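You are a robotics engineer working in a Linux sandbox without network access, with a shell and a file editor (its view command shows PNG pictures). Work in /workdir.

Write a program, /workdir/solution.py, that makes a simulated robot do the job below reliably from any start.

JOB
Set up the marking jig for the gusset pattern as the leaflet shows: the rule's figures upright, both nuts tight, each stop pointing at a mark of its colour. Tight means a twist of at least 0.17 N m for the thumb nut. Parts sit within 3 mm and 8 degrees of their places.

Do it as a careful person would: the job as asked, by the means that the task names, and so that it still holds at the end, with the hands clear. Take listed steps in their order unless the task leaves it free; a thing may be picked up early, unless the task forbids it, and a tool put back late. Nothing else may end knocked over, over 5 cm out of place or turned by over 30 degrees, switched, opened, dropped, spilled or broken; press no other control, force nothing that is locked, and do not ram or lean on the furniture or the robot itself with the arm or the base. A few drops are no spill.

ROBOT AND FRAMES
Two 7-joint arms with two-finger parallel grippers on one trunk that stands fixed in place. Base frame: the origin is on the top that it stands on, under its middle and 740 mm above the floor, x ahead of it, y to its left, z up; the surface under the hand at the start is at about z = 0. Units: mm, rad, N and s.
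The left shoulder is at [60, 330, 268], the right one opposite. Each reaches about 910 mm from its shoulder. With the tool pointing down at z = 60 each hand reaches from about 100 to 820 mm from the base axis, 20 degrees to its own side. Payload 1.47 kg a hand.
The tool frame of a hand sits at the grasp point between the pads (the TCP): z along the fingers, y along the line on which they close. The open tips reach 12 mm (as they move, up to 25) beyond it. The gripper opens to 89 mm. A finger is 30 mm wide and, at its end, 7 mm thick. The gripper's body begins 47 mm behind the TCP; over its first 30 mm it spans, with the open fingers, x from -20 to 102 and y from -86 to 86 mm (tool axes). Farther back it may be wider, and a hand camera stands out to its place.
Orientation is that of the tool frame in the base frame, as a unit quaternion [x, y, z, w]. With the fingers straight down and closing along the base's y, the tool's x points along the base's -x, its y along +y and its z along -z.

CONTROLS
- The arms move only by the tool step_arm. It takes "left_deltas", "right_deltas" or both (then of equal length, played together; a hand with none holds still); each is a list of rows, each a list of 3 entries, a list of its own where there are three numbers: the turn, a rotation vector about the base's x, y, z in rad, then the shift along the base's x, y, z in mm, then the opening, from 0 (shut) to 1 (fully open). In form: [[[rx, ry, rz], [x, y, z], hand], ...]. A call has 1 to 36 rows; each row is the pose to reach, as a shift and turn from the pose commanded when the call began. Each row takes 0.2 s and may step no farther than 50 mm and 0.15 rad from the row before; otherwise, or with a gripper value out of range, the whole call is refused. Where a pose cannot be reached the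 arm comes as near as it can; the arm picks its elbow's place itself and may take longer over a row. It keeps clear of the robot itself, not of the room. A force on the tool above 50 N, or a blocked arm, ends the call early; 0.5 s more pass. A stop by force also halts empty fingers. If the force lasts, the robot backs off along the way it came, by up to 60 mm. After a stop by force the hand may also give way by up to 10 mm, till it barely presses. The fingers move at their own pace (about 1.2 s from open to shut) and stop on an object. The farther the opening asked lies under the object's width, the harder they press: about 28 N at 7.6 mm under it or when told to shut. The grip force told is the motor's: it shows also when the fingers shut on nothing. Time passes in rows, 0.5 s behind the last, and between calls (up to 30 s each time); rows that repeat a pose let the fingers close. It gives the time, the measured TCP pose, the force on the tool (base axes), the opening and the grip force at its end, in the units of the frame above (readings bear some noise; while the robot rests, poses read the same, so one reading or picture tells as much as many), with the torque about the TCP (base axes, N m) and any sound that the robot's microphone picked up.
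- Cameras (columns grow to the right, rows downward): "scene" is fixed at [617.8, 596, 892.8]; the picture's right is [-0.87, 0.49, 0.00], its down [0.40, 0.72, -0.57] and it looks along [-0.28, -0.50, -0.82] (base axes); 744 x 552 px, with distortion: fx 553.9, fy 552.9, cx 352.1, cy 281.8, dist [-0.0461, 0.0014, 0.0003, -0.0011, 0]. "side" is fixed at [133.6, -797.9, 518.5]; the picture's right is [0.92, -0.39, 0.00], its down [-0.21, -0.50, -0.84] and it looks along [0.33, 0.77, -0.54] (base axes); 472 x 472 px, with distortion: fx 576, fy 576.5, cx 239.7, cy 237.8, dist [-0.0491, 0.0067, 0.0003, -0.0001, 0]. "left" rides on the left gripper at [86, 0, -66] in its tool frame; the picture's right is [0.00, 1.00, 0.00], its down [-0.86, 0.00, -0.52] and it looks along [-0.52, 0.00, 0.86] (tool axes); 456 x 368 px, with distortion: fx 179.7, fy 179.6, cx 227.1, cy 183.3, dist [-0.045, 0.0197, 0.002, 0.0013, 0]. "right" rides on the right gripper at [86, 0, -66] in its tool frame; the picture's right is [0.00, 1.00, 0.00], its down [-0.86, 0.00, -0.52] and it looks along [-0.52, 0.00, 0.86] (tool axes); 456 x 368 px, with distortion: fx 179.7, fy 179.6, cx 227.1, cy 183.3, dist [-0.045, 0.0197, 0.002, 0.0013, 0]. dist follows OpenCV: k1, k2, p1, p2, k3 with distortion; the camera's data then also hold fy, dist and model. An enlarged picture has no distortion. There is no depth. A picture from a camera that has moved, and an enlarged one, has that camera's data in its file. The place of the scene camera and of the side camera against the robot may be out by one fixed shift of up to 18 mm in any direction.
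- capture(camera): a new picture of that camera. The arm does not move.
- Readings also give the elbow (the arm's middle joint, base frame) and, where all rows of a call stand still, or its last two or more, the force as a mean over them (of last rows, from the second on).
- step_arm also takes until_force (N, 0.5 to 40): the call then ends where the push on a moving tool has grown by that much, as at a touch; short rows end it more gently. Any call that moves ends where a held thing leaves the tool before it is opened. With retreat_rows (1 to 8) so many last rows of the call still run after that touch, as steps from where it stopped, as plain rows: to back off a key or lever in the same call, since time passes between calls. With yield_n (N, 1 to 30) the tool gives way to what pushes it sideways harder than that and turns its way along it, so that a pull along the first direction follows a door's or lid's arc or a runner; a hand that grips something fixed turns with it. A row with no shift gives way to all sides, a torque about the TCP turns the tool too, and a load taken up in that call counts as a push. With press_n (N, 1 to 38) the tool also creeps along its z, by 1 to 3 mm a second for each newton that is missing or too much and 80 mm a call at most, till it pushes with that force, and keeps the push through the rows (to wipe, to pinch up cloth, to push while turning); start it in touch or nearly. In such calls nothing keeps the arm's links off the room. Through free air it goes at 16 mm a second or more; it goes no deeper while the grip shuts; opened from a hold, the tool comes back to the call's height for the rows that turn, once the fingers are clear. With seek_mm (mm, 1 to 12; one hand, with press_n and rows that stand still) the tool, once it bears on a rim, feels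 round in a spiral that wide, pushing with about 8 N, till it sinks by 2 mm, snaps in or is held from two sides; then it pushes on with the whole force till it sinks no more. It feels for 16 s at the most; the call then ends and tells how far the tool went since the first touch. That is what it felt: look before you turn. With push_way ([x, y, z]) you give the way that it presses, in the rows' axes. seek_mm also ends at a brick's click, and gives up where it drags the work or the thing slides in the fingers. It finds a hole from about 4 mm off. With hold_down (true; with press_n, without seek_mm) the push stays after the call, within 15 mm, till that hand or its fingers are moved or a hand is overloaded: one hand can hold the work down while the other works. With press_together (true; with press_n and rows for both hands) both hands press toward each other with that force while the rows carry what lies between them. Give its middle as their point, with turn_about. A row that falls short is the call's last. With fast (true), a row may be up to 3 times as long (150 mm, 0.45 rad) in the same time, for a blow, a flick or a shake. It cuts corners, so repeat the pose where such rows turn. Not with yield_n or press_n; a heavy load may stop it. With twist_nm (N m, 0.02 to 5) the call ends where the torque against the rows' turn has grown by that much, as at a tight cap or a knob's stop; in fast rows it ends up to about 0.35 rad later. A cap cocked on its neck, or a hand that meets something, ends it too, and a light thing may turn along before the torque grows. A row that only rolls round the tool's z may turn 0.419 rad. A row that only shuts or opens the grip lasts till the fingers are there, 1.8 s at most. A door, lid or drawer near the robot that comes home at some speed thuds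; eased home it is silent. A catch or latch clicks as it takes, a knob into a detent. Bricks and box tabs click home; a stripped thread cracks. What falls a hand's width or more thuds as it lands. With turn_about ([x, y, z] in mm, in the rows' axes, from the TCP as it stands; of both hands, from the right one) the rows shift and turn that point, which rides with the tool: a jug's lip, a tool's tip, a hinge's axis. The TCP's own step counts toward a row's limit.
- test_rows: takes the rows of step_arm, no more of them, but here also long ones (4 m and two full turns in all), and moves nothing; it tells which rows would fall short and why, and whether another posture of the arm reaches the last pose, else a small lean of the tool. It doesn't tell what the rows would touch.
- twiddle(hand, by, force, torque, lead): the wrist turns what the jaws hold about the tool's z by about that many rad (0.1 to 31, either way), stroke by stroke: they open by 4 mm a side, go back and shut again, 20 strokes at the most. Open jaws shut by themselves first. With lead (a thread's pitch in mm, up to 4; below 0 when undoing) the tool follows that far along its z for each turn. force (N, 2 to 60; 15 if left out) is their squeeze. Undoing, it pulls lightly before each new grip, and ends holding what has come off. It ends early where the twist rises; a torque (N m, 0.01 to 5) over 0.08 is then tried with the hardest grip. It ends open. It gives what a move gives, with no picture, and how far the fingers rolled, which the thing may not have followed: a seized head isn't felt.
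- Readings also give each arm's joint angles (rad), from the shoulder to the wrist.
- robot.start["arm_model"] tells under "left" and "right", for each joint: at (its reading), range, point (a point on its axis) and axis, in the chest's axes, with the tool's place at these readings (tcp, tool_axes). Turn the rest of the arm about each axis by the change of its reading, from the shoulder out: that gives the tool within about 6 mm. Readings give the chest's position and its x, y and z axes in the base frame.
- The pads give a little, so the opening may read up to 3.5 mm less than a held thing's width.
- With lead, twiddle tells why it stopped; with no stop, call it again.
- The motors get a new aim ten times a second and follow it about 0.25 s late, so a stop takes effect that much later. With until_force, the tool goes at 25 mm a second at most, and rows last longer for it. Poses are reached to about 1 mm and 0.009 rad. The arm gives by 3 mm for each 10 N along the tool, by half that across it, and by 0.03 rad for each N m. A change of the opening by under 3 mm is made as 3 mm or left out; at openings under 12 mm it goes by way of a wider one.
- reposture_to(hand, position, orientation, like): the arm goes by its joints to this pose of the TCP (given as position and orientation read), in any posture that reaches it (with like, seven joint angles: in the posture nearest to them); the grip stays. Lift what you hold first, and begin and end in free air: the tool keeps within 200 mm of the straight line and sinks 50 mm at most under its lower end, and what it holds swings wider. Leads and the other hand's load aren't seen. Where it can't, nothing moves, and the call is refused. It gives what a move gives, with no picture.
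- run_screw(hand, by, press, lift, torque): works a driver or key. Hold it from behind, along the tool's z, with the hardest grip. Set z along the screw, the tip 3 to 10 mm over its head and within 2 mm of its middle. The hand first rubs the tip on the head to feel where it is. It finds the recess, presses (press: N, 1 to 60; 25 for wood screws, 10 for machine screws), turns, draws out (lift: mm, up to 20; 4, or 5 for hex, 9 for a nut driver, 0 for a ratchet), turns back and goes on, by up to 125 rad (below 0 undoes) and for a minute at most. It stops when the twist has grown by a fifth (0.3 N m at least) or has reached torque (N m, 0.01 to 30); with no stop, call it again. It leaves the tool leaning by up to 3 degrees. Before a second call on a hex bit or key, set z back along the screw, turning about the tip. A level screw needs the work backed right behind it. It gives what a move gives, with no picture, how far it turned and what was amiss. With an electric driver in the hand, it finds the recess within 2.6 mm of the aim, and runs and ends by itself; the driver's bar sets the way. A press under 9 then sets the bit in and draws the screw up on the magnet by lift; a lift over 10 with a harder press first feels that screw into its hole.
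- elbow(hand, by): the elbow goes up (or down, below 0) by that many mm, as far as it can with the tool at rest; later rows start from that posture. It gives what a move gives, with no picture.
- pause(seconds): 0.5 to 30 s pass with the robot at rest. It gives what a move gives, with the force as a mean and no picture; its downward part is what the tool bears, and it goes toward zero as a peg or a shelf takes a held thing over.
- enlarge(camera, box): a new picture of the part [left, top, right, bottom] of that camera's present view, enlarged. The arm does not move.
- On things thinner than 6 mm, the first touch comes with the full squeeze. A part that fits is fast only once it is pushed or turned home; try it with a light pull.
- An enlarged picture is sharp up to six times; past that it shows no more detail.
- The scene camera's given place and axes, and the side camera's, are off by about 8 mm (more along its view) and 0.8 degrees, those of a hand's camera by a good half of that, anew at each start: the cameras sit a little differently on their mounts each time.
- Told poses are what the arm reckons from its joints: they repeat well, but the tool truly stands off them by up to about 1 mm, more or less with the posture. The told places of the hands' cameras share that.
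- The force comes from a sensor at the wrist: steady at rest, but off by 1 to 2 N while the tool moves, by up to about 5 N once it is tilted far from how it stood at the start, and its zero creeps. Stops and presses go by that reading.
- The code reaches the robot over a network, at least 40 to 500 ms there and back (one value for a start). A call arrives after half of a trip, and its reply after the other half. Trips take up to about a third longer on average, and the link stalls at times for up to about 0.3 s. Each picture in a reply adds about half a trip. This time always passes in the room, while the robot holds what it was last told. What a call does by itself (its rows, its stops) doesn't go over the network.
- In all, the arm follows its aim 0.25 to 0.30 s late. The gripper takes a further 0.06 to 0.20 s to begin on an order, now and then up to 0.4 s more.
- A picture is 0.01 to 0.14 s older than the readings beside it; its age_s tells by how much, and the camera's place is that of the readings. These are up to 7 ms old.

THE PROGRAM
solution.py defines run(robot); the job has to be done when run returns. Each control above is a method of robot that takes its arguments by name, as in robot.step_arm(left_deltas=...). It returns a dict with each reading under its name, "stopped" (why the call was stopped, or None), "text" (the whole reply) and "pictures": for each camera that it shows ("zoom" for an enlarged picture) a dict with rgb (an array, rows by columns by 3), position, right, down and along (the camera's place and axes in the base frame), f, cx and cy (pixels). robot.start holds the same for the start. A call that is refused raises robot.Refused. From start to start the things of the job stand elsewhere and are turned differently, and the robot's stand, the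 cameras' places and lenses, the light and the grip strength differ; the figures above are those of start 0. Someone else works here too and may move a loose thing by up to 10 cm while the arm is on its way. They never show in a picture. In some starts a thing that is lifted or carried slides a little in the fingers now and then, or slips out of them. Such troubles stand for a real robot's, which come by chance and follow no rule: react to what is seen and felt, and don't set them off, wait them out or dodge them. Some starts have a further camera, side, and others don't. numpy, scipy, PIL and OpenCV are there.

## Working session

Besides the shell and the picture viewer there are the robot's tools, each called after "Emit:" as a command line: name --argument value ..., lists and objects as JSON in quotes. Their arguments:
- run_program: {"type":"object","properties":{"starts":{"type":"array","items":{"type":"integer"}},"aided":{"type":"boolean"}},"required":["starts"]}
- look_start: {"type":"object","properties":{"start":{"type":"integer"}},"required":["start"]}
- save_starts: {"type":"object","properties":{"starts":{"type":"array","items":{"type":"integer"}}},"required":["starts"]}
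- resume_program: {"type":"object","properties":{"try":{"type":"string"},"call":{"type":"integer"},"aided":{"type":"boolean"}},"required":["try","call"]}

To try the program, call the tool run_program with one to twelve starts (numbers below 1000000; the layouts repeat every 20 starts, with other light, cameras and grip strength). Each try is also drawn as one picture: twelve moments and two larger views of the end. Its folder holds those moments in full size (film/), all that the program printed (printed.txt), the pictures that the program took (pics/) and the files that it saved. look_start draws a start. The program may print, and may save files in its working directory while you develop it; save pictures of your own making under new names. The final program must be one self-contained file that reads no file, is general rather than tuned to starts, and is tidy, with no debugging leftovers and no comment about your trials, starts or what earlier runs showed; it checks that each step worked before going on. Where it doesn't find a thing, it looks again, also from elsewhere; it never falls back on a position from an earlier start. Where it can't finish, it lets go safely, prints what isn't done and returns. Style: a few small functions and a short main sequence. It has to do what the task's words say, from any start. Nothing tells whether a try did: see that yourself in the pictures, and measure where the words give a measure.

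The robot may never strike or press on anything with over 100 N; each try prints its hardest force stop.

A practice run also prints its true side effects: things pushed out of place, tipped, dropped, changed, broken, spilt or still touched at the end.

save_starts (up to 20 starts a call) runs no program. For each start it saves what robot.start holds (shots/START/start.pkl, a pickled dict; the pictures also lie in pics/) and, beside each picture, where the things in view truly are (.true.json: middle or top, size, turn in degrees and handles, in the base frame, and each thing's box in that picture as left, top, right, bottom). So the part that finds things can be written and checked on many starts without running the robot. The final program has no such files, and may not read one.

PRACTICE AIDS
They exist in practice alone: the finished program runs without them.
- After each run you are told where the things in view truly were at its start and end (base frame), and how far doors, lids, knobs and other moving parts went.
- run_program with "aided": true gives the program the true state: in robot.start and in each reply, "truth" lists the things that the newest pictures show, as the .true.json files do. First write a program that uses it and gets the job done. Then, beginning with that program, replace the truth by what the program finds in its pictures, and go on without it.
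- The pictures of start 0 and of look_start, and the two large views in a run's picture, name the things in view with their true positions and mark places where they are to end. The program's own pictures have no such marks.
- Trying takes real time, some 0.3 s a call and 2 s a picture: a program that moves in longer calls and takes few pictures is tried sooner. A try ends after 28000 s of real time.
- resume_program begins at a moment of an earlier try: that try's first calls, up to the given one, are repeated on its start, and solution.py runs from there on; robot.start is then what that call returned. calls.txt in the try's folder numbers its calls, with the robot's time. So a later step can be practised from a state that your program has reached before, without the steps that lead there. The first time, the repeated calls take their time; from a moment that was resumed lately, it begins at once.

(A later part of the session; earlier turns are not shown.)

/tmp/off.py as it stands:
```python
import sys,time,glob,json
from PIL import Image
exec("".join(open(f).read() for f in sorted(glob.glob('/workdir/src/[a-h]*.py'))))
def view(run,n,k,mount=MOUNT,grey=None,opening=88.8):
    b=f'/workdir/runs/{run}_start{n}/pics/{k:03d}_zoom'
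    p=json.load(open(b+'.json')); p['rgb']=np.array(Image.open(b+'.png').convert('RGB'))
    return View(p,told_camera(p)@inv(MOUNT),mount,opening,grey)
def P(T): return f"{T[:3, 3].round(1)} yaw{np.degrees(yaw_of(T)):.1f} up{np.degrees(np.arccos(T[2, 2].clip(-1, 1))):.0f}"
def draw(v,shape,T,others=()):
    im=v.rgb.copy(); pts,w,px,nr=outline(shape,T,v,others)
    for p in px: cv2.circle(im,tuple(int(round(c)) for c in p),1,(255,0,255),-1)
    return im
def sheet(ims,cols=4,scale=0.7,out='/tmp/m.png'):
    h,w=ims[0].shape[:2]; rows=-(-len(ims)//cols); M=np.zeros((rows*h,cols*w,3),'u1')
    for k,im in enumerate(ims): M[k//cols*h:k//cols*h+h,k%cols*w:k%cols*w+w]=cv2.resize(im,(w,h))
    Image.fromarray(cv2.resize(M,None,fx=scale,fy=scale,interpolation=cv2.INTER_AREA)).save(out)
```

Emit:
run_program --starts '[140,143,144,145,146,147,148,149,150,151,152,153]'

```text
start 140: the program ran to its end; ended at 1925 s after 972 calls; force stops 0; side effects: none; picture: runs/039_start140/film.png
truly, at the start (base frame, mm): marking jig middle [400.0, 20.0, 18.0], turned -90.0 degrees; gusset pattern middle [425.0, 448.0, 22.0], turned -9.0 degrees; inch rule middle [414.0, 371.0, 23.0], turned -9.0 degrees; end fence middle [385.0, 315.0, 24.0], turned -99.0 degrees; short pencil middle [296.0, 328.0, 61.0], turned -99.0 degrees; try square middle [253.0, -263.0, 17.0], turned -127.0 degrees; brass weight middle [250.0, -348.0, 25.0], turned -103.0 degrees; brass weight middle [347.0, -285.0, 25.0], turned -66.0 degrees; red notch stop middle [413.0, -289.0, 25.0], turned -93.0 degrees; yellow notch stop middle [519.0, -257.0, 23.0], turned -72.0 degrees; red notch stop middle [514.0, -400.0, 21.0], turned 177.0 degrees; blue notch stop middle [416.0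, -239.0, 25.0], turned -93.0 degrees; red notch stop middle [489.0, -293.0, 25.0], turned -93.0 degrees; yellow notch stop middle [441.0, -369.0, 15.0], turned 145.0 degrees; blue notch stop middle [524.0, -343.0, 23.0], turned 143.0 degrees; thumb nut middle [474.0, 301.0, 20.0], turned -99.0 degrees
truly, at the end (base frame, mm): marking jig middle [400.0, 20.0, 18.0], turned -90.0 degrees; gusset pattern middle [376.0, 21.0, 21.0], turned -90.0 degrees; inch rule middle [423.0, 21.0, 22.0], turned -90.0 degrees; end fence middle [360.0, 185.0, 23.0], turned 90.0 degrees; short pencil middle [355.0, -152.0, 60.0], turned -171.0 degrees; try square middle [379.0, -19.0, 32.0], turned -90.0 degrees; brass weight middle [373.0, -90.0, 40.0], turned -14.0 degrees; brass weight middle [374.0, 105.0, 40.0], turned 85.0 degrees; red notch stop middle [447.0, 147.0, 24.0], turned -89.0 degrees; yellow notch stop middle [447.0, 122.0, 24.0], turned -90.0 degrees; red notch stop middle [447.0, -5.0, 24.0], turned -90.0 degrees; blue notch stop middle [447.0, 20.0, 24.0], turned -90.0 degrees; red notch stop middle [447.0, 71.0, 24.0], turned -90.0 degrees; yellow notch stop middle [447.0, -56.0, 24.0], turned -90.0 degrees; blue notch stop middle [447.0, -106.0, 24.0], turned -89.0 degrees; thumb nut middle [423.0, -148.0, 30.0], turned -129.0 degrees
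Trying again: the yellow stop does not lie as expected.
The jig is set up.

start 143: the program ran to its end; ended at 2362 s after 1381 calls; force stops 0; side effects: none; picture: runs/039_start143/film.png
truly, at the start (base frame, mm): marking jig middle [363.0, 258.0, 18.0], turned 2.0 degrees; gusset pattern middle [337.0, 600.0, 22.0], turned 0.0 degrees; inch rule middle [336.0, 522.0, 23.0], turned 0.0 degrees; end fence middle [316.0, 462.0, 24.0], turned -90.0 degrees; short pencil middle [226.0, 462.0, 61.0], turned -90.0 degrees; try square middle [248.0, -90.0, 17.0], turned 0.0 degrees; brass weight middle [418.0, -167.0, 25.0], turned 116.0 degrees; brass weight middle [325.0, -177.0, 25.0], turned 9.0 degrees; red notch stop middle [337.0, -51.0, 23.0], turned 180.0 degrees; yellow notch stop middle [429.0, 12.0, 23.0], turned -162.0 degrees; red notch stop middle [529.0, -209.0, 8.0], turned 6.0 degrees; blue notch stop middle [349.0, -16.0, 15.0], turned 4.0 degrees; red notch stop middle [424.0, -35.0, 15.0], turned -15.0 degrees; yellow notch stop middle [402.0, -109.0, 25.0], turned -80.0 degrees; blue notch stop middle [564.0, -78.0, 8.0], turned 67.0 degrees; thumb nut middle [406.0, 461.0, 20.0], turned -90.0 degrees
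truly, at the end (base frame, mm): marking jig middle [363.0, 258.0, 18.0], turned 2.0 degrees; gusset pattern middle [365.0, 235.0, 21.0], turned 3.0 degrees; inch rule middle [363.0, 281.0, 22.0], turned 3.0 degrees; end fence middle [200.0, 211.0, 23.0], turned -178.0 degrees; try square middle [404.0, 239.0, 32.0], turned 2.0 degrees; brass weight middle [280.0, 228.0, 40.0], turned 29.0 degrees; brass weight middle [472.0, 236.0, 40.0], turned 26.0 degrees; red notch stop middle [234.0, 300.0, 24.0], turned 2.0 degrees; yellow notch stop middle [259.0, 301.0, 24.0], turned 3.0 degrees; red notch stop middle [310.0, 303.0, 24.0], turned 2.0 degrees; blue notch stop middle [361.0, 306.0, 24.0], turned 2.0 degrees; red notch stop middle [387.0, 307.0, 24.0], turned 3.0 degrees; yellow notch stop middle [437.0, 309.0, 24.0], turned 3.0 degrees; blue notch stop middle [488.0, 311.0, 24.0], turned 3.0 degrees; thumb nut middle [194.0, 274.0, 30.0], turned -137.0 degrees; thumb nut middle [530.0, 288.0, 30.0], turned 93.0 degrees
Trying again: the red stop does not go in.
Trying again: the weight did not come up.
The jig is set up.

start 144: the program ran to its end; ended at 3904 s after 2563 calls; force stops 0; side effects: none; picture: runs/039_start144/film.png
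truly, at the start (base frame, mm): marking jig middle [316.0, 20.0, 18.0], turned -96.0 degrees; gusset pattern middle [332.0, 435.0, 22.0], turned 5.0 degrees; inch rule middle [339.0, 357.0, 23.0], turned 5.0 degrees; end fence middle [267.0, 291.0, 18.0], turned 172.0 degrees; short pencil middle [235.0, 287.0, 61.0], turned -85.0 degrees; try square middle [220.0, -309.0, 17.0], turned -146.0 degrees; brass weight middle [275.0, -422.0, 25.0], turned 52.0 degrees; brass weight middle [378.0, -401.0, 25.0], turned -107.0 degrees; red notch stop middle [323.0, -305.0, 23.0], turned -102.0 degrees; yellow notch stop middle [445.0, -234.0, 25.0], turned -81.0 degrees; red notch stop middle [442.0, -443.0, 16.0], turned 73.0 degrees; blue notch stop middle [370.0, -246.0, 25.0], turned -81.0 degrees; red notch stop middle [486.0, -297.0, 23.0], turned -80.0 degrees; yellow notch stop middle [443.0, -359.0, 23.0], turned 143.0 degrees; blue notch stop middle [547.0, -367.0, 16.0], turned 139.0 degrees; thumb nut middle [414.0, 304.0, 20.0], turned -85.0 degrees
truly, at the end (base frame, mm): marking jig middle [316.0, 20.0, 18.0], turned -96.0 degrees; gusset pattern middle [332.0, 435.0, 22.0], turned 5.0 degrees; inch rule middle [339.0, 19.0, 22.0], turned -96.0 degrees; end fence middle [293.0, 188.0, 23.0], turned 84.0 degrees; short pencil middle [235.0, 287.0, 61.0], turned -85.0 degrees; try square middle [220.0, -309.0, 17.0], turned -146.0 degrees; brass weight middle [275.0, -422.0, 25.0], turned 52.0 degrees; brass weight middle [378.0, -401.0, 25.0], turned -107.0 degrees; red notch stop middle [323.0, -305.0, 23.0], turned -102.0 degrees; yellow notch stop middle [445.0, -234.0, 25.0], turned -81.0 degrees; red notch stop middle [442.0, -443.0, 16.0],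 turned 73.0 degrees; blue notch stop middle [370.0, -246.0, 25.0], turned -81.0 degrees; red notch stop middle [486.0, -297.0, 23.0], turned -80.0 degrees; yellow notch stop middle [443.0, -359.0, 23.0], turned 143.0 degrees; blue notch stop middle [547.0, -367.0, 16.0], turned 139.0 degrees; thumb nut middle [356.0, 185.0, 30.0], turned 114.0 degrees
Trying again: the nut did not come up.
Trying again: the nut did not come up.
Looking again: the pattern was not found.
Looking again: the pattern was not found.
Looking again: the pattern was not found.
Not done: the pattern was not found. Still to be fitted: pattern, pencil, try square, weight, red stop, yellow stop, blue stop.

start 145: the program ran to its end; ended at 1937 s after 1106 calls; force stops 0; side effects: none; picture: runs/039_start145/film.png
truly, at the start (base frame, mm): marking jig middle [400.0, 20.0, 18.0], turned -90.0 degrees; gusset pattern middle [372.0, 435.0, 22.0], turned -3.0 degrees; inch rule middle [369.0, 358.0, 23.0], turned -3.0 degrees; end fence middle [346.0, 298.0, 24.0], turned -93.0 degrees; short pencil middle [256.0, 302.0, 61.0], turned -93.0 degrees; try square middle [314.0, -347.0, 17.0], turned 14.0 degrees; brass weight middle [215.0, -308.0, 25.0], turned 50.0 degrees; brass weight middle [348.0, -411.0, 25.0], turned 86.0 degrees; red notch stop middle [392.0, -318.0, 25.0], turned -79.0 degrees; yellow notch stop middle [486.0, -245.0, 21.0], turned 11.0 degrees; red notch stop middle [442.0, -403.0, 15.0], turned -170.0 degrees; blue notch stop middle [410.0, -245.0, 23.0], turned -45.0 degrees; red notch stop middle [433.0, -282.0, 23.0], turned -85.0 degrees; yellow notch stop middle [401.0, -367.0, 25.0], turned -79.0 degrees; blue notch stop middle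 [550.0, -377.0, 16.0], turned 34.0 degrees; thumb nut middle [429.0, 309.0, 15.0], turned 73.0 degrees
truly, at the end (base frame, mm): marking jig middle [400.0, 20.0, 18.0], turned -90.0 degrees; gusset pattern middle [377.0, 21.0, 21.0], turned -90.0 degrees; inch rule middle [423.0, 21.0, 22.0], turned -90.0 degrees; end fence middle [360.0, 185.0, 23.0], turned -90.0 degrees; short pencil middle [355.0, -152.0, 60.0], turned 74.0 degrees; try square middle [379.0, -16.0, 32.0], turned -90.0 degrees; brass weight middle [374.0, 104.0, 40.0], turned 4.0 degrees; brass weight middle [374.0, -87.0, 40.0], turned 118.0 degrees; red notch stop middle [448.0, 71.0, 24.0], turned -90.0 degrees; yellow notch stop middle [448.0, -56.0, 24.0], turned -90.0 degrees; red notch stop middle [447.0, -5.0, 24.0], turned -90.0 degrees; blue notch stop middle [447.0, 20.0, 24.0], turned -90.0 degrees; red notch stop middle [447.0, 148.0, 24.0], turned -90.0 degrees; yellow notch stop middle [447.0, 122.0, 24.0], turned -90.0 degrees; blue notch stop middle [448.0, -107.0, 24.0], turned -90.0 degrees; thumb nut middle [423.0, 188.0, 30.0], turned 84.0 degrees
Trying again: the try square does not lie as expected.
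The jig is set up.

start 146: the program ran to its end; ended at 1632 s after 902 calls; force stops 0; side effects: none; picture: runs/039_start146/film.png
truly, at the start (base frame, mm): marking jig middle [328.0, 36.0, 18.0], turned -157.0 degrees; gusset pattern middle [363.0, 421.0, 22.0], turned 10.0 degrees; inch rule middle [377.0, 344.0, 23.0], turned 10.0 degrees; end fence middle [232.0, 240.0, 19.0], turned -39.0 degrees; short pencil middle [280.0, 265.0, 61.0], turned -80.0 degrees; try square middle [223.0, -244.0, 17.0], turned -95.0 degrees; brass weight middle [314.0, -257.0, 25.0], turned 26.0 degrees; brass weight middle [255.0, -339.0, 25.0], turned -89.0 degrees; red notch stop middle [381.0, -261.0, 25.0], turned -96.0 degrees; yellow notch stop middle [457.0, -192.0, 23.0], turned 122.0 degrees; red notch stop middle [511.0, -422.0, 15.0], turned -158.0 degrees; blue notch stop middle [365.0, -184.0, 23.0], turned -105.0 degrees; red notch stop middle [488.0, -243.0, 22.0], turned 175.0 degrees; yellow notch stop middle [396.0, -335.0, 23.0], turned -174.0 degrees; blue notch stop middle [452.0, -318.0, 25.0], turned -96.0 degrees; thumb nut middle [446.0, 284.0, 15.0], turned -51.0 degrees
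truly, at the end (base frame, mm): marking jig middle [328.0, 36.0, 18.0], turned -157.0 degrees; gusset pattern middle [319.0, 58.0, 21.0], turned -157.0 degrees; inch rule middle [337.0, 15.0, 22.0], turned -157.0 degrees; end fence middle [464.0, 138.0, 23.0], turned 23.0 degrees; short pencil middle [152.0, 11.0, 60.0], turned -50.0 degrees; try square middle [286.0, 40.0, 32.0], turned -157.0 degrees; brass weight middle [397.0, 95.0, 40.0], turned -160.0 degrees; brass weight middle [218.0, 19.0, 40.0], turned 53.0 degrees; red notch stop middle [464.0, 42.0, 24.0], turned -157.0 degrees; yellow notch stop middle [440.0, 33.0, 24.0], turned -157.0 degrees; red notch stop middle [323.0, -17.0, 24.0], turned -159.0 degrees; blue notch stop middle [230.0, -57.0, 24.0], turned -157.0 degrees; red notch stop middle [394.0, 12.0, 24.0], turned -157.0 degrees; yellow notch stop middle [276.0, -37.0, 24.0], turned -157.0 degrees; blue notch stop middle [347.0, -7.0, 24.0], turned -157.0 degrees; thumb nut middle [182.0, -50.0, 30.0], turned -110.0 degrees
The jig is set up.

start 147: the program ran to its end; ended at 2044 s after 1024 calls; force stops 0; side effects: none; picture: runs/039_start147/film.png
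truly, at the start (base frame, mm): marking jig middle [329.0, -157.0, 18.0], turned 169.0 degrees; gusset pattern middle [283.0, 193.0, 22.0], turned 18.0 degrees; inch rule middle [307.0, 119.0, 23.0], turned 18.0 degrees; end fence middle [307.0, 56.0, 24.0], turned -72.0 degrees; short pencil middle [221.0, 28.0, 61.0], turned -72.0 degrees; try square middle [273.0, -485.0, 17.0], turned -137.0 degrees; brass weight middle [433.0, -572.0, 25.0], turned -50.0 degrees; brass weight middle [266.0, -597.0, 25.0], turned -25.0 degrees; red notch stop middle [408.0, -475.0, 25.0], turned -83.0 degrees; yellow notch stop middle [479.0, -341.0, 16.0], turned 113.0 degrees; red notch stop middle [534.0, -571.0, 23.0], turned 147.0 degrees; blue notch stop middle [403.0, -425.0, 25.0], turned -83.0 degrees; red notch stop middle [577.0, -500.0, 8.0], turned -165.0 degrees; yellow notch stop middle [414.0, -524.0, 25.0], turned -83.0 degrees; blue notch stop middle [490.0, -515.0, 25.0], turned -83.0 degrees; thumb nut middle [406.0, 77.0, 15.0], turned 122.0 degrees
truly, at the end (base frame, mm): marking jig middle [329.0, -157.0, 18.0], turned 169.0 degrees; gusset pattern middle [334.0, -134.0, 21.0], turned 169.0 degrees; inch rule middle [324.0, -180.0, 22.0], turned 169.0 degrees; end fence middle [499.0, -150.0, 23.0], turned -11.0 degrees; short pencil middle [169.0, -80.0, 60.0], turned -11.0 degrees; try square middle [295.0, -129.0, 32.0], turned 169.0 degrees; brass weight middle [420.0, -147.0, 40.0], turned 47.0 degrees; brass weight middle [229.0, -109.0, 40.0], turned -4.0 degrees; red notch stop middle [370.0, -214.0, 24.0], turned 169.0 degrees; yellow notch stop middle [245.0, -189.0, 24.0], turned 169.0 degrees; red notch stop middle [445.0, -228.0,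 24.0], turned 169.0 degrees; blue notch stop middle [320.0, -204.0, 24.0], turned 169.0 degrees; red notch stop middle [295.0, -199.0, 24.0], turned 169.0 degrees; yellow notch stop middle [420.0, -224.0, 24.0], turned 169.0 degrees; blue notch stop middle [196.0, -179.0, 24.0], turned 169.0 degrees; thumb nut middle [160.0, -147.0, 30.0], turned 9.0 degrees
The jig is set up.

start 148: the program ran to its end; ended at 2033 s after 1029 calls; force stops 0; side effects: none; picture: runs/039_start148/film.png
truly, at the start (base frame, mm): marking jig middle [329.0, 70.0, 18.0], turned -120.0 degrees; gusset pattern middle [351.0, 483.0, 22.0], turned 3.0 degrees; inch rule middle [355.0, 405.0, 23.0], turned 3.0 degrees; end fence middle [191.0, 336.0, 21.0], turned 42.0 degrees; short pencil middle [248.0, 340.0, 61.0], turned -87.0 degrees; try square middle [203.0, -227.0, 17.0], turned -96.0 degrees; brass weight middle [312.0, -346.0, 25.0], turned 63.0 degrees; brass weight middle [272.0, -245.0, 25.0], turned 10.0 degrees; red notch stop middle [345.0, -252.0, 25.0], turned -96.0 degrees; yellow notch stop middle [404.0, -216.0, 23.0], turned 13.0 degrees; red notch stop middle [411.0, -359.0, 25.0], turned -96.0 degrees; blue notch stop middle [351.0, -202.0, 25.0], turned -96.0 degrees; red notch stop middle [489.0, -285.0, 16.0], turned -6.0 degrees; yellow notch stop middle [340.0, -301.0, 25.0], turned -96.0 degrees; blue notch stop middle [393.0, -308.0, 23.0], turned 83.0 degrees; thumb nut middle [389.0, 328.0, 14.0], turned -113.0 degrees
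truly, at the end (base frame, mm): marking jig middle [329.0, 70.0, 18.0], turned -120.0 degrees; gusset pattern middle [309.0, 82.0, 21.0], turned -120.0 degrees; inch rule middle [349.0, 59.0, 22.0], turned -120.0 degrees; end fence middle [378.0, 233.0, 23.0], turned -120.0 degrees; short pencil middle [204.0, -56.0, 60.0], turned 44.0 degrees; try square middle [292.0, 47.0, 32.0], turned -120.0 degrees; brass weight middle [252.0, -10.0, 40.0], turned 166.0 degrees; brass weight middle [349.0, 157.0, 40.0], turned -172.0 degrees; red notch stop middle [434.0, 156.0, 24.0], turned -120.0 degrees; yellow notch stop middle [332.0, -19.0, 24.0], turned -120.0 degrees; red notch stop middle [395.0, 91.0, 24.0], turned -120.0 degrees; blue notch stop middle [370.0, 46.0, 24.0], turned -120.0 degrees; red notch stop middle [357.0, 24.0, 24.0], turned -120.0 degrees; yellow notch stop middle [421.0, 135.0, 24.0], turned -120.0 degrees; blue notch stop middle [306.0, -64.0, 24.0], turned -120.0 degrees; thumb nut middle [264.0, -87.0, 30.0], turned 86.0 degrees
Trying again: the left hand was stopped on its way.
The jig is set up.

start 149: the program ran to its end; ended at 1681 s after 859 calls; force stops 0; side effects: none; picture: runs/039_start149/film.png
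truly, at the start (base frame, mm): marking jig middle [333.0, 16.0, 18.0], turned 33.0 degrees; gusset pattern middle [351.0, 446.0, 22.0], turned 13.0 degrees; inch rule middle [368.0, 370.0, 23.0], turned 13.0 degrees; end fence middle [255.0, 238.0, 15.0], turned 109.0 degrees; short pencil middle [275.0, 287.0, 61.0], turned -77.0 degrees; try square middle [244.0, -257.0, 17.0], turned -92.0 degrees; brass weight middle [333.0, -232.0, 25.0], turned -48.0 degrees; brass weight middle [374.0, -354.0, 25.0], turned -30.0 degrees; red notch stop middle [388.0, -271.0, 25.0], turned -92.0 degrees; yellow notch stop middle [546.0, -233.0, 16.0], turned 70.0 degrees; red notch stop middle [470.0, -406.0, 27.0], turned -106.0 degrees; blue notch stop middle [409.0, -196.0, 27.0], turned 177.0 degrees; red notch stop middle [464.0, -274.0, 25.0], turned -92.0 degrees; yellow notch stop middle [307.0, -298.0, 23.0], turned -163.0 degrees; blue notch stop middle [463.0, -324.0, 25.0], turned -92.0 degrees; thumb nut middle [405.0, 310.0, 14.0], turned 84.0 degrees
truly, at the end (base frame, mm): marking jig middle [333.0, 16.0, 18.0], turned 33.0 degrees; gusset pattern middle [346.0, -3.0, 21.0], turned 33.0 degrees; inch rule middle [320.0, 36.0, 22.0], turned 33.0 degrees; end fence middle [217.0, -107.0, 23.0], turned 33.0 degrees; short pencil middle [502.0, 72.0, 60.0], turned -62.0 degrees; try square middle [375.0, 19.0, 32.0], turned 33.0 degrees; brass weight middle [276.0, -53.0, 40.0], turned -121.0 degrees; brass weight middle [440.0, 53.0, 40.0], turned 51.0 degrees; red notch stop middle [328.0, 70.0, 24.0], turned 33.0 degrees; yellow notch stop middle [222.0, 1.0, 24.0], turned 33.0 degrees; red notch stop middle [264.0, 29.0, 24.0], turned 33.0 degrees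; blue notch stop middle [414.0, 125.0, 24.0], turned 33.0 degrees; red notch stop middle [201.0, -13.0, 24.0], turned 33.0 degrees; yellow notch stop middle [371.0, 98.0, 24.0], turned 33.0 degrees; blue notch stop middle [307.0, 57.0, 24.0], turned 33.0 degrees; thumb nut middle [461.0, 127.0, 30.0], turned 63.0 degrees
The jig is set up.

start 150: the program ran to its end; ended at 2014 s after 1022 calls; force stops 0; side effects: none; picture: runs/039_start150/film.png
truly, at the start (base frame, mm): marking jig middle [277.0, 141.0, 18.0], turned 166.0 degrees; gusset pattern middle [351.0, 637.0, 22.0], turned -1.0 degrees; inch rule middle [350.0, 559.0, 23.0], turned -1.0 degrees; end fence middle [180.0, 504.0, 21.0], turned -136.0 degrees; short pencil middle [239.0, 500.0, 61.0], turned -91.0 degrees; try square middle [216.0, -99.0, 17.0], turned -91.0 degrees; brass weight middle [204.0, -181.0, 25.0], turned -60.0 degrees; brass weight middle [364.0, -210.0, 25.0], turned -166.0 degrees; red notch stop middle [279.0, -87.0, 23.0], turned -42.0 degrees; yellow notch stop middle [465.0, -56.0, 23.0], turned -112.0 degrees; red notch stop middle [435.0, -213.0, 25.0], turned -91.0 degrees; blue notch stop middle [397.0, -36.0, 20.0], turned 131.0 degrees; red notch stop middle [412.0, -107.0, 23.0], turned 124.0 degrees; yellow notch stop middle [360.0, -162.0, 25.0], turned -91.0 degrees; blue notch stop middle [507.0, -135.0, 16.0], turned 139.0 degrees; thumb nut middle [418.0, 480.0, 14.0], turned -116.0 degrees
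truly, at the end (base frame, mm): marking jig middle [277.0, 141.0, 18.0], turned 166.0 degrees; gusset pattern middle [283.0, 163.0, 21.0], turned 166.0 degrees; inch rule middle [271.0, 119.0, 22.0], turned 166.0 degrees; end fence middle [447.0, 139.0, 23.0], turned 166.0 degrees; short pencil middle [121.0, 226.0, 60.0], turned 165.0 degrees; try square middle [245.0, 170.0, 32.0], turned 166.0 degrees; brass weight middle [180.0, 193.0, 40.0], turned -133.0 degrees; brass weight middle [365.0, 146.0, 40.0], turned -100.0 degrees; red notch stop middle [241.0, 101.0, 24.0], turned 166.0 degrees; yellow notch stop middle [191.0, 114.0, 24.0], turned 166.0 degrees; red notch stop middle [389.0, 64.0, 24.0], turned 166.0 degrees; blue notch stop middle [266.0, 95.0, 24.0], turned 166.0 degrees; red notch stop middle [315.0, 83.0, 24.0], turned 166.0 degrees; yellow notch stop middle [364.0, 70.0, 24.0], turned 166.0 degrees; blue notch stop middle [143.0, 126.0, 24.0], turned 166.0 degrees; thumb nut middle [108.0, 160.0, 30.0], turned 86.0 degrees
Looking again: the jig was not found.
The jig is set up.

start 151: the program ran to its end; ended at 1692 s after 935 calls; force stops 0; side effects: none; picture: runs/039_start151/film.png
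truly, at the start (base frame, mm): marking jig middle [267.0, 89.0, 18.0], turned 41.0 degrees; gusset pattern middle [352.0, 501.0, 22.0], turned -13.0 degrees; inch rule middle [334.0, 425.0, 23.0], turned -13.0 degrees; end fence middle [301.0, 371.0, 24.0], turned -103.0 degrees; short pencil middle [213.0, 392.0, 61.0], turned -103.0 degrees; try square middle [259.0, -218.0, 17.0], turned -123.0 degrees; brass weight middle [248.0, -334.0, 25.0], turned 68.0 degrees; brass weight middle [345.0, -355.0, 25.0], turned -153.0 degrees; red notch stop middle [328.0, -272.0, 23.0], turned -88.0 degrees; yellow notch stop middle [545.0, -173.0, 8.0], turned 88.0 degrees; red notch stop middle [426.0, -371.0, 23.0], turned 91.0 degrees; blue notch stop middle [414.0, -202.0, 23.0], turned 179.0 degrees; red notch stop middle [530.0, -246.0, 16.0], turned -93.0 degrees; yellow notch stop middle [374.0, -306.0, 25.0], turned -95.0 degrees; blue notch stop middle [409.0, -317.0, 15.0], turned -34.0 degrees; thumb nut middle [389.0, 351.0, 20.0], turned -103.0 degrees
truly, at the end (base frame, mm): marking jig middle [267.0, 89.0, 18.0], turned 41.0 degrees; gusset pattern middle [352.0, 501.0, 22.0], turned -13.0 degrees; inch rule middle [252.0, 106.0, 22.0], turned 41.0 degrees; end fence middle [301.0, 371.0, 24.0], turned -103.0 degrees; short pencil middle [213.0, 392.0, 61.0], turned -103.0 degrees; try square middle [259.0, -218.0, 17.0], turned -123.0 degrees; brass weight middle [248.0, -334.0, 25.0], turned 68.0 degrees; brass weight middle [345.0, -355.0, 25.0], turned -153.0 degrees; red notch stop middle [328.0, -272.0, 23.0], turned -88.0 degrees; yellow notch stop middle [545.0, -173.0, 8.0], turned 88.0 degrees; red notch stop middle [426.0, -371.0, 23.0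], turned 91.0 degrees; blue notch stop middle [414.0, -202.0, 23.0], turned 179.0 degrees; red notch stop middle [530.0, -246.0, 16.0], turned -93.0 degrees; yellow notch stop middle [374.0, -306.0, 25.0], turned -95.0 degrees; blue notch stop middle [409.0, -317.0, 15.0], turned -34.0 degrees; thumb nut middle [125.0, -4.0, 30.0], turned -114.0 degrees
Trying again: the left hand was stopped on its way.
Looking again: no grasp reaches the nut.
Looking again: no grasp reaches the nut.
Looking again: no grasp reaches the nut.
Not done: no grasp reaches the nut. Still to be fitted: pattern, pencil, fence, try square, weight, red stop, yellow stop, blue stop, nut.

start 152: the program ran to its end; ended at 2337 s after 1190 calls; force stops 0; side effects: none; picture: runs/039_start152/film.png
truly, at the start (base frame, mm): marking jig middle [316.0, 57.0, 18.0], turned 180.0 degrees; gusset pattern middle [373.0, 388.0, 22.0], turned 3.0 degrees; inch rule middle [377.0, 310.0, 23.0], turned 3.0 degrees; end fence middle [360.0, 249.0, 24.0], turned -87.0 degrees; short pencil middle [271.0, 244.0, 61.0], turned -87.0 degrees; try square middle [216.0, -297.0, 17.0], turned -81.0 degrees; brass weight middle [227.0, -398.0, 25.0], turned -81.0 degrees; brass weight middle [400.0, -283.0, 25.0], turned 164.0 degrees; red notch stop middle [287.0, -265.0, 23.0], turned -157.0 degrees; yellow notch stop middle [407.0, -197.0, 27.0], turned 27.0 degrees; red notch stop middle [407.0, -389.0, 23.0], turned 112.0 degrees; blue notch stop middle [343.0, -215.0, 23.0], turned -74.0 degrees; red notch stop middle [456.0, -232.0, 23.0], turned -100.0 degrees; yellow notch stop middle [361.0, -383.0, 23.0], turned 28.0 degrees; blue notch stop middle [425.0, -346.0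, 23.0], turned 111.0 degrees; thumb nut middle [450.0, 254.0, 20.0], turned -87.0 degrees
truly, at the end (base frame, mm): marking jig middle [316.0, 57.0, 18.0], turned 180.0 degrees; gusset pattern middle [316.0, 81.0, 21.0], turned 180.0 degrees; inch rule middle [315.0, 34.0, 22.0], turned 180.0 degrees; end fence middle [481.0, 96.0, 23.0], turned 180.0 degrees; short pencil middle [144.0, 103.0, 60.0], turned -163.0 degrees; try square middle [276.0, 78.0, 32.0], turned 180.0 degrees; brass weight middle [208.0, 85.0, 40.0], turned 177.0 degrees; brass weight middle [401.0, 83.0, 40.0], turned 178.0 degrees; red notch stop middle [442.0, 9.0, 24.0], turned -180.0 degrees; yellow notch stop middle [240.0, 10.0, 24.0], turned 180.0 degrees; red notch stop middle [366.0, 10.0, 24.0], turned 180.0 degrees; blue notch stop middle [188.0, 11.0, 24.0], turned 179.0 degrees; red notch stop middle [290.0, 10.0, 24.0], turned 179.0 degrees; yellow notch stop middle [417.0, 9.0, 24.0], turned 180.0 degrees; blue notch stop middle [316.0, 9.0, 24.0], turned 180.0 degrees; thumb nut middle [484.0, 33.0, 30.0], turned -87.0 degrees
Trying again: the nut has slipped.
Trying again: the nut does not lie as expected.
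Trying again: the left hand was stopped on its way.
The jig is set up.

start 153: the program ran to its end; ended at 2487 s after 1200 calls; force stops 0; side effects: none; picture: runs/039_start153/film.png
truly, at the start (base frame, mm): marking jig middle [300.0, 170.0, 18.0], turned -90.0 degrees; gusset pattern middle [220.0, 577.0, 22.0], turned 2.0 degrees; inch rule middle [223.0, 499.0, 23.0], turned 2.0 degrees; end fence middle [204.0, 438.0, 24.0], turned -88.0 degrees; short pencil middle [114.0, 436.0, 61.0], turned -88.0 degrees; try square middle [155.0, -127.0, 17.0], turned -87.0 degrees; brass weight middle [239.0, -107.0, 25.0], turned 3.0 degrees; brass weight middle [227.0, -191.0, 25.0], turned 160.0 degrees; red notch stop middle [336.0, -138.0, 22.0], turned 99.0 degrees; yellow notch stop middle [393.0, -53.0, 23.0], turned -63.0 degrees; red notch stop middle [421.0, -229.0, 27.0], turned -51.0 degrees; blue notch stop middle [342.0, -80.0, 15.0], turned -2.0 degrees; red notch stop middle [408.0, -132.0, 23.0], turned 174.0 degrees; yellow notch stop middle [303.0, -180.0, 25.0], turned -87.0 degrees; blue notch stop middle [379.0, -175.0, 25.0], turned -87.0 degrees; thumb nut middle [294.0, 441.0, 20.0], turned -88.0 degrees
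truly, at the end (base frame, mm): marking jig middle [300.0, 170.0, 18.0], turned -90.0 degrees; gusset pattern middle [277.0, 170.0, 21.0], turned -90.0 degrees; inch rule middle [323.0, 170.0, 22.0], turned -90.0 degrees; end fence middle [260.0, 335.0, 23.0], turned -89.0 degrees; short pencil middle [255.0, -2.0, 60.0], turned -78.0 degrees; try square middle [279.0, 134.0, 32.0], turned -90.0 degrees; brass weight middle [271.0, 256.0, 40.0], turned 90.0 degrees; brass weight middle [273.0, 62.0, 40.0], turned 175.0 degrees; red notch stop middle [347.0, 145.0, 24.0], turned -90.0 degrees; yellow notch stop middle [347.0, 272.0, 24.0], turned -90.0 degrees; red notch stop middle [347.0, 297.0, 24.0], turned -90.0 degrees; blue notch stop middle [348.0, 43.0, 24.0], turned -90.0 degrees; red notch stop middle [347.0, 221.0, 24.0], turned -90.0 degrees; yellow notch stop middle [348.0, 94.0, 24.0], turned -90.0 degrees; blue notch stop middle [348.0, 170.0, 24.0], turned -90.0 degrees; thumb nut middle [323.0, 2.0, 30.0], turned 144.0 degrees
Trying again: the rule does not go in.
Trying again: the left hand was stopped on its way.
Trying again: the weight did not come up.
The jig is set up.
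```

View /workdir/runs/039_start151/film.png

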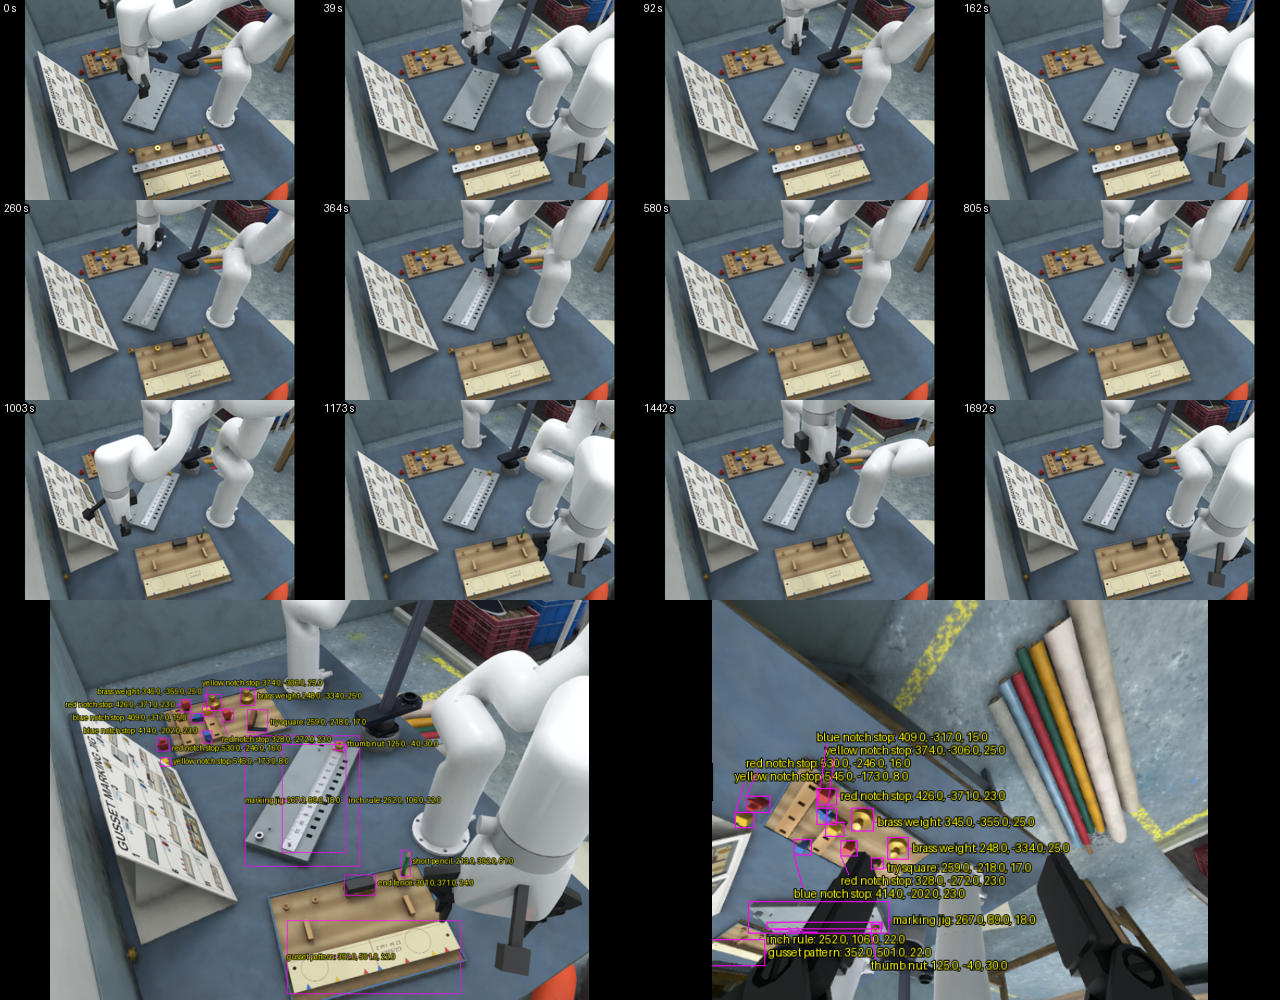

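```bash
cd /workdir; cat >> /tmp/off.py <<'E'
def pics(run,n):
    import os
    d=f'/workdir/runs/{run}_start{n}/'
    calls=[l.split() for l in open(d+'calls.txt')]
    zs=sorted(int(f.split('_')[0]) for f in os.listdir(d+'pics') if f.endswith('zoom.png'))
    en=[c for c in calls if c[3]=='enlarge']
    return calls,{int(c[0]):z for c,z in zip(en,zs)}
def trace(run,n,t0,t1,minf=0):
    calls,M=pics(run,n); line=''; ks=[]
    for c in calls:
        i=int(c[0])
        if t0<=float(c[1])<=t1:
            if i in M:
                v=view(run,n,M[i])
                if v.f>minf: print(line,'|',i,c[1],M[i],P(v.tool),f'f{v.f:.0f}'); line=''; ks.append(M[i])
            else: line+={'twiddle':'W'}.get(c[3],c[3][0])
    return ks
def contact(run,n,ks,cols=6,scale=0.6):
    ims=[]
    for k in ks:
        im=view(run,n,k).rgb.copy(); cv2.putText(im,str(k),(5,30),0,1,(255,255,0),2); ims.append(im)
    sheet(ims,cols,scale)
E
cat > /tmp/t8.py <<'E'
exec(open('/tmp/off.py').read())
ks=trace('039',151,840,1060); contact('039',151,ks[:36])
E
export OMP_NUM_THREADS=1 OPENBLAS_NUM_THREADS=1; python3 /tmp/t8.py
```

```text
sWpsWpsWpsWpsWpsWpsWpsWpsWpsWpsWpsWpsssp | 455 958.8 506 [124.8  -5.1 164.9] yaw-36.7 up180 f289
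 | 456 959.0 507 [124.8  -5.1 164.9] yaw-36.7 up180 f1071
tttsp | 462 970.8 513 [482.7 305.6 145.8] yaw-14.7 up176 f1072
sp | 465 975.9 516 [484.3 304.3  65.8] yaw-15.2 up176 f1073
ssstspssstsp | 478 997.8 529 [467.1 276.5 189.8] yaw-125.6 up180 f200
 | 479 997.9 530 [467.1 276.5 189.8] yaw-125.6 up180 f1071
tsp | 483 1003.8 535 [493.3 288.4 188.5] yaw-5.2 up180 f200
 | 484 1004.0 536 [493.3 288.4 188.5] yaw-5.2 up180 f1071
tsp | 488 1009.9 540 [469.4 305.7 189.6] yaw114.5 up179 f200
 | 489 1010.0 541 [469.4 305.7 189.6] yaw114.5 up179 f1071
tssp | 494 1022.8 546 [329.4 328.1 379. ] yaw-179.9 up180 f337
 | 495 1023.0 547 [329.4 328.1 379. ] yaw-179.9 up180 f337
 | 496 1023.1 548 [329.4 328.1 379. ] yaw-179.9 up180 f339
 | 497 1023.2 549 [329.4 328.1 379. ] yaw-179.9 up180 f340
tsrpeptsp | 507 1041.3 559 [ 330.4 -330.4  380.2] yaw179.8 up180 f337
 | 508 1041.5 560 [ 330.4 -330.4  380.2] yaw179.8 up180 f337
 | 509 1041.6 561 [ 330.4 -330.4  380.2] yaw179.8 up180 f339
 | 510 1041.7 562 [ 330.4 -330.4  380.2] yaw179.8 up180 f340
tsrpeptsp | 520 1058.7 573 [530.  254.1 218.9] yaw-102.9 up180 f222
 | 521 1058.8 574 [530.  254.1 218.9] yaw-102.9 up180 f1035
```

View /tmp/m.png

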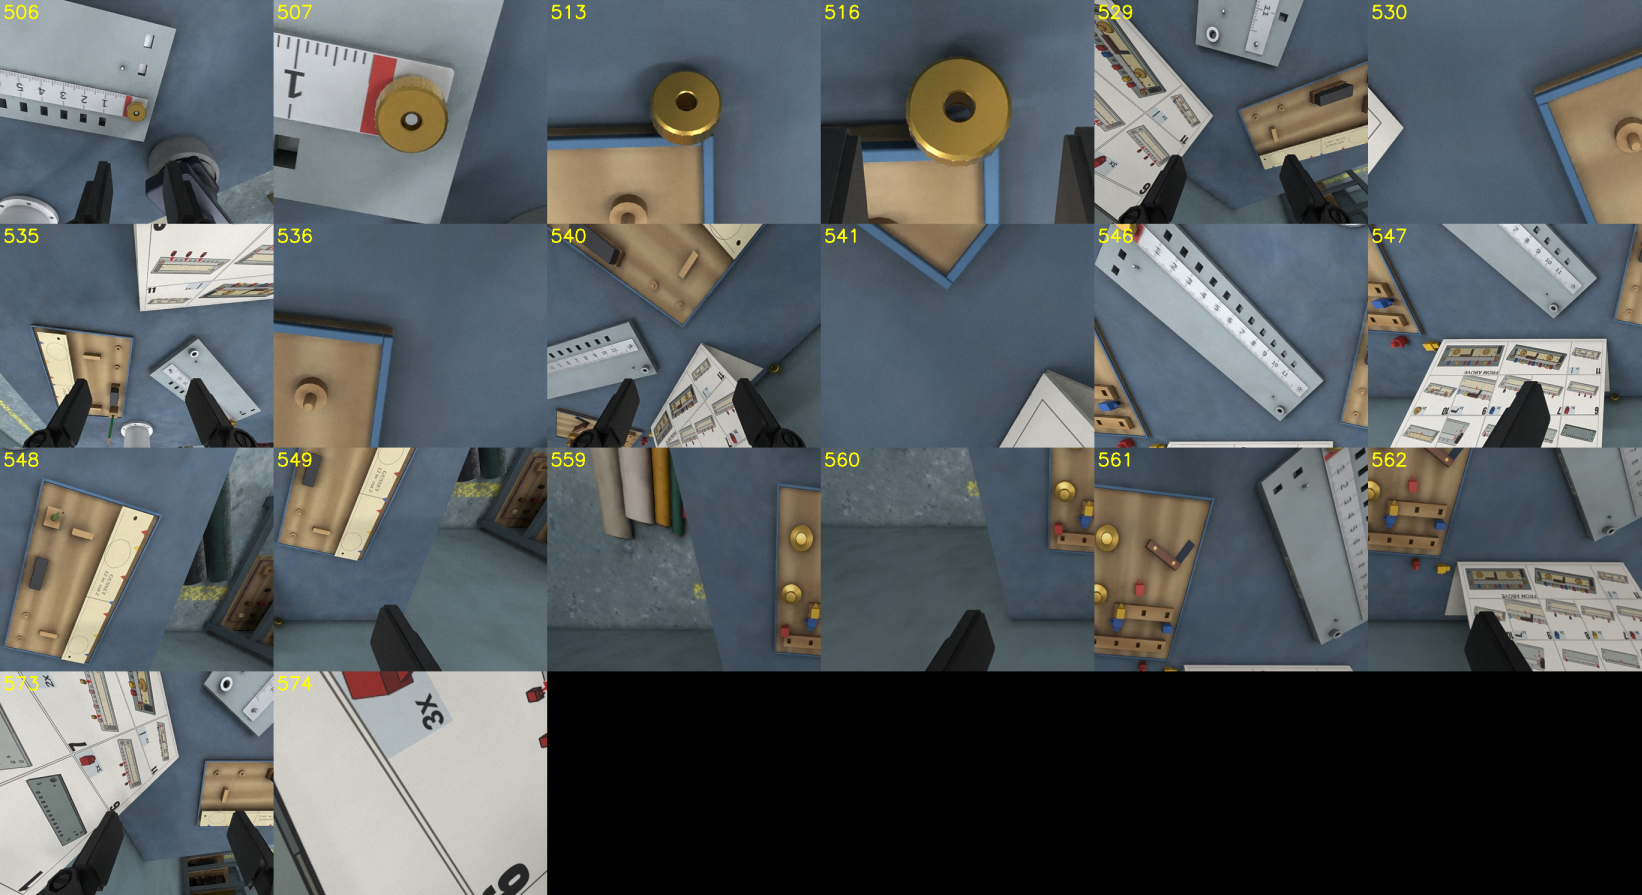

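```bash
cd /workdir; cat > /tmp/t8.py <<'E'
exec(open('/tmp/off.py').read())
ks=trace('039',151,1060,1330,500); contact('039',151,ks[:36])
E
export OMP_NUM_THREADS=1 OPENBLAS_NUM_THREADS=1; python3 /tmp/t8.py | cut -c1-110; ls /tmp/*.py | tr '\n' ' '; grep -l cal036 /tmp/*.py; cat /tmp/pl.py
```

```text
sp | 526 1064.9 579 [540.2 265.1 219.1] yaw16.9 up180 f569
tsp | 531 1071.0 584 [526.2 267.8 219.4] yaw137.3 up180 f1054
tsptsrpeptsptsp | 556 1130.1 610 [ 381.5 -318.   245.3] yaw-110.7 up180 f687
 | 557 1130.2 611 [ 381.5 -318.   245.3] yaw-110.7 up180 f863
 | 558 1130.4 612 [ 381.5 -318.   245.3] yaw-110.7 up180 f751
 | 559 1130.5 613 [ 381.5 -318.   245.3] yaw-110.7 up180 f1058
 | 560 1130.6 614 [ 381.5 -318.   245.3] yaw-110.7 up180 f1011
 | 561 1130.8 615 [ 381.5 -318.   245.3] yaw-110.7 up180 f972
 | 562 1130.9 616 [ 381.5 -318.   245.3] yaw-110.7 up180 f1066
 | 563 1131.0 617 [ 381.5 -318.   245.3] yaw-110.7 up180 f1058
 | 564 1131.1 618 [ 381.5 -318.   245.3] yaw-110.7 up180 f1074
 | 565 1131.3 619 [ 381.5 -318.   245.3] yaw-110.7 up180 f1066
tsp | 570 1137.3 624 [ 440.9 -268.8  244.8] yaw9.0 up180 f856
 | 571 1137.5 625 [ 440.9 -268.8  244.8] yaw9.0 up180 f1072
 | 572 1137.6 626 [ 440.9 -268.8  244.8] yaw9.0 up180 f1070
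 | 573 1137.8 627 [ 440.8 -268.8  244.8] yaw9.0 up180 f614
 | 574 1137.9 628 [ 440.9 -268.8  244.8] yaw9.0 up180 f1073
 | 575 1138.0 629 [ 440.9 -268.9  244.8] yaw9.0 up180 f1061
 | 576 1138.1 630 [ 440.8 -268.8  244.8] yaw9.0 up180 f1074
 | 577 1138.3 631 [ 440.8 -268.8  244.8] yaw9.0 up180 f806
 | 578 1138.4 632 [ 440.8 -268.8  244.8] yaw9.0 up180 f1058
 | 579 1138.5 633 [ 440.9 -268.8  244.8] yaw9.0 up180 f1070
tsp | 584 1144.8 638 [ 369.6 -241.2  244.6] yaw129.2 up180 f522
 | 585 1144.9 639 [ 369.6 -241.2  244.6] yaw129.2 up180 f1061
 | 586 1145.1 640 [ 369.5 -241.2  244.6] yaw129.2 up180 f852
 | 587 1145.2 641 [ 369.5 -241.2  244.6] yaw129.2 up180 f974
 | 588 1145.3 642 [ 369.6 -241.2  244.6] yaw129.2 up180 f1069
 | 589 1145.5 643 [ 369.6 -241.2  244.6] yaw129.2 up180 f1070
 | 590 1145.6 644 [ 369.5 -241.2  244.6] yaw129.2 up180 f1062
 | 591 1145.7 645 [ 369.5 -241.2  244.6] yaw129.2 up180 f1063
 | 592 1145.9 646 [ 369.5 -241.2  244.6] yaw129.2 up180 f1064
 | 593 1146.0 647 [ 369.6 -241.2  244.6] yaw129.2 up180 f1074
tsrpeptsp | 605 1180.7 660 [278.3 392.  264. ] yaw-94.1 up180 f558
 | 606 1180.8 661 [278.3 392.  264. ] yaw-94.1 up180 f900
tsp | 612 1187.0 667 [322.3 456.8 263.7] yaw25.6 up180 f741
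 | 613 1187.1 668 [322.3 456.8 263.7] yaw25.6 up180 f1048
tsp | 619 1193.4 674 [244.2 461.5 264. ] yaw145.7 up180 f583
 | 620 1193.5 675 [244.3 461.5 264. ] yaw145.7 up180 f1071
tssptsrpeptsptsrpeptsp | 652 1253.5 708 [531.  254.7 219.3] yaw-102.8 up180 f1035
tsp | 657 1259.6 713 [540.5 265.1 219. ] yaw16.9 up180 f573
tsp | 662 1265.8 718 [526.6 268.2 219.4] yaw137.3 up180 f1053
tsptsrpeptsptsp | 687 1328.9 744 [ 369.1 -332.4  244.2] yaw-113.2 up180 f701
 | 688 1329.0 745 [ 369.2 -332.4  244.2] yaw-113.2 up180 f800
 | 689 1329.2 746 [ 369.1 -332.4  244.2] yaw-113.2 up180 f915
 | 690 1329.3 747 [ 369.2 -332.4  244.2] yaw-113.2 up180 f1069
 | 691 1329.4 748 [ 369.1 -332.4  244.2] yaw-113.2 up180 f1036
 | 692 1329.6 749 [ 369.1 -332.4  244.2] yaw-113.2 up180 f1057
 | 693 1329.7 750 [ 369.1 -332.4  244.2] yaw-113.2 up180 f1069
 | 694 1329.8 751 [ 369.2 -332.4  244.2] yaw-113.2 up180 f1069
 | 695 1330.0 752 [ 369.2 -332.4  244.2] yaw-113.2 up180 f1073
/tmp/a.py /tmp/a1.py /tmp/a2.py /tmp/a3.py /tmp/a4.py /tmp/a5.py /tmp/a6.py /tmp/a7.py /tmp/a8.py /tmp/a9.py /tmp/b.py /tmp/b1.py /tmp/b2.py /tmp/c1.py /tmp/c2.py /tmp/c3.py /tmp/cal.py /tmp/common.py /tmp/ds.py /tmp/e.py /tmp/e1.py /tmp/exp1.py /tmp/exp2.py /tmp/exp3.py /tmp/exp4.py /tmp/fix1.py /tmp/h140.py /tmp/hand.py /tmp/hd.py /tmp/head.py /tmp/kin.py /tmp/leaf.py /tmp/lo.py /tmp/m2.py /tmp/m2b.py /tmp/m3.py /tmp/m4.py /tmp/meas.py /tmp/off.py /tmp/p1.py /tmp/p2.py /tmp/p3.py /tmp/pl.py /tmp/r1.py /tmp/rs.py /tmp/sol.py /tmp/solution_036.py /tmp/solution_039.py /tmp/strips.py /tmp/sub.py /tmp/t1.py /tmp/t2.py /tmp/t3.py /tmp/t4.py /tmp/t5.py /tmp/t6.py /tmp/t7.py /tmp/t8.py /tmp/tw.py /tmp/v.py /tmp/x.py /tmp/x2.py /tmp/h140.py
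/tmp/t1.py
/tmp/t2.py
# offline planner on a logged state:  exec, then b=state(run,n,call)
import sys,time,pickle,glob,os
exec("".join(open(f).read() for f in sorted(glob.glob('/workdir/src/[a-y]*.py'))))
KK={k.name:k for k in KINDS}
def mockplay(arm,poses,**o):
    arm.parked=False
    q=arm.chain.solve(poses[-1])
    if q is None: print('   !!',arm.side,poses[-1][:3,3].round()); q=arm.reading('joint angles')
    r=dict(arm.reply); r[arm.side+'_joint angles']=q; r[arm.side+'_width']=arm.asked; arm.reply=r; arm.pose=poses[-1]
    arm.rows=getattr(arm,'rows',0)+len(poses)
    return True
def mockre(arm,T,j):
    arm.pose=T
    r=dict(arm.reply); r[arm.side+'_joint angles']=np.array(j); arm.reply=r
Arm.raise_elbow=lambda s:(mockre(s,s.pose,s.chain.solve(s.pose)),setattr(s,"parked",False)); Arm.reposture=mockre; Arm.play=mockplay; Arm.can_play=lambda s,p:all(s.chain.solve(T) is not None for T in p[-3:])
_L={}
def LOG(run,n):
    if (run,n) not in _L: _L[run,n]=pickle.load(open(f'/workdir/runs/{run}_start{n}/log.pkl','rb'))
    return _L[run,n]
def state(run,n,call):
    L=LOG(run,n)
    class R: start=L[0][1]; Refused=Exception
    st=[e for e in L if e[0]=='state' and e[1]<=call][-1]
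    b=Bench(R); s=st[2][run>"025":]; b.top=st[3]
    b.jig=Thing(JIG,s[2][1]); b.set_leaflet(s[3][1]); b.trays=[Thing(LEFT_TRAY,s[4][1]),Thing(RIGHT_TRAY,s[5][1])]
    b.parts=[Thing(KK[k].shape,T,KK[k],pl) for k,T,pl in s[6:]]
    return b
def P(T): return f"{T[:3, 3].round(1)} yaw{np.degrees(yaw_of(T)):.0f} up{np.degrees(np.arccos(T[2, 2].clip(-1, 1))):.0f}"
def L_(leg):
    g=leg.grasp
    return f"{leg.take.part.kind.name} {leg.arm.side} from {P(leg.take.pose)} w{g.width:.1f}/{g.opening:.0f} gc{g.cost:.1f} lean{lean_of(leg.take.pose @ g.pose):.0f}>{lean_of(leg.give.pose @ g.pose):.0f} str {leg.take.strain(leg.arm):.1f} {leg.give.strain(leg.arm):.1f} tight {leg.take.tightness(g):.1f} {leg.give.tightness(g):.1f} "+("SEAT " if leg.give.place is not None else "REST ")+P(leg.give.pose)
```

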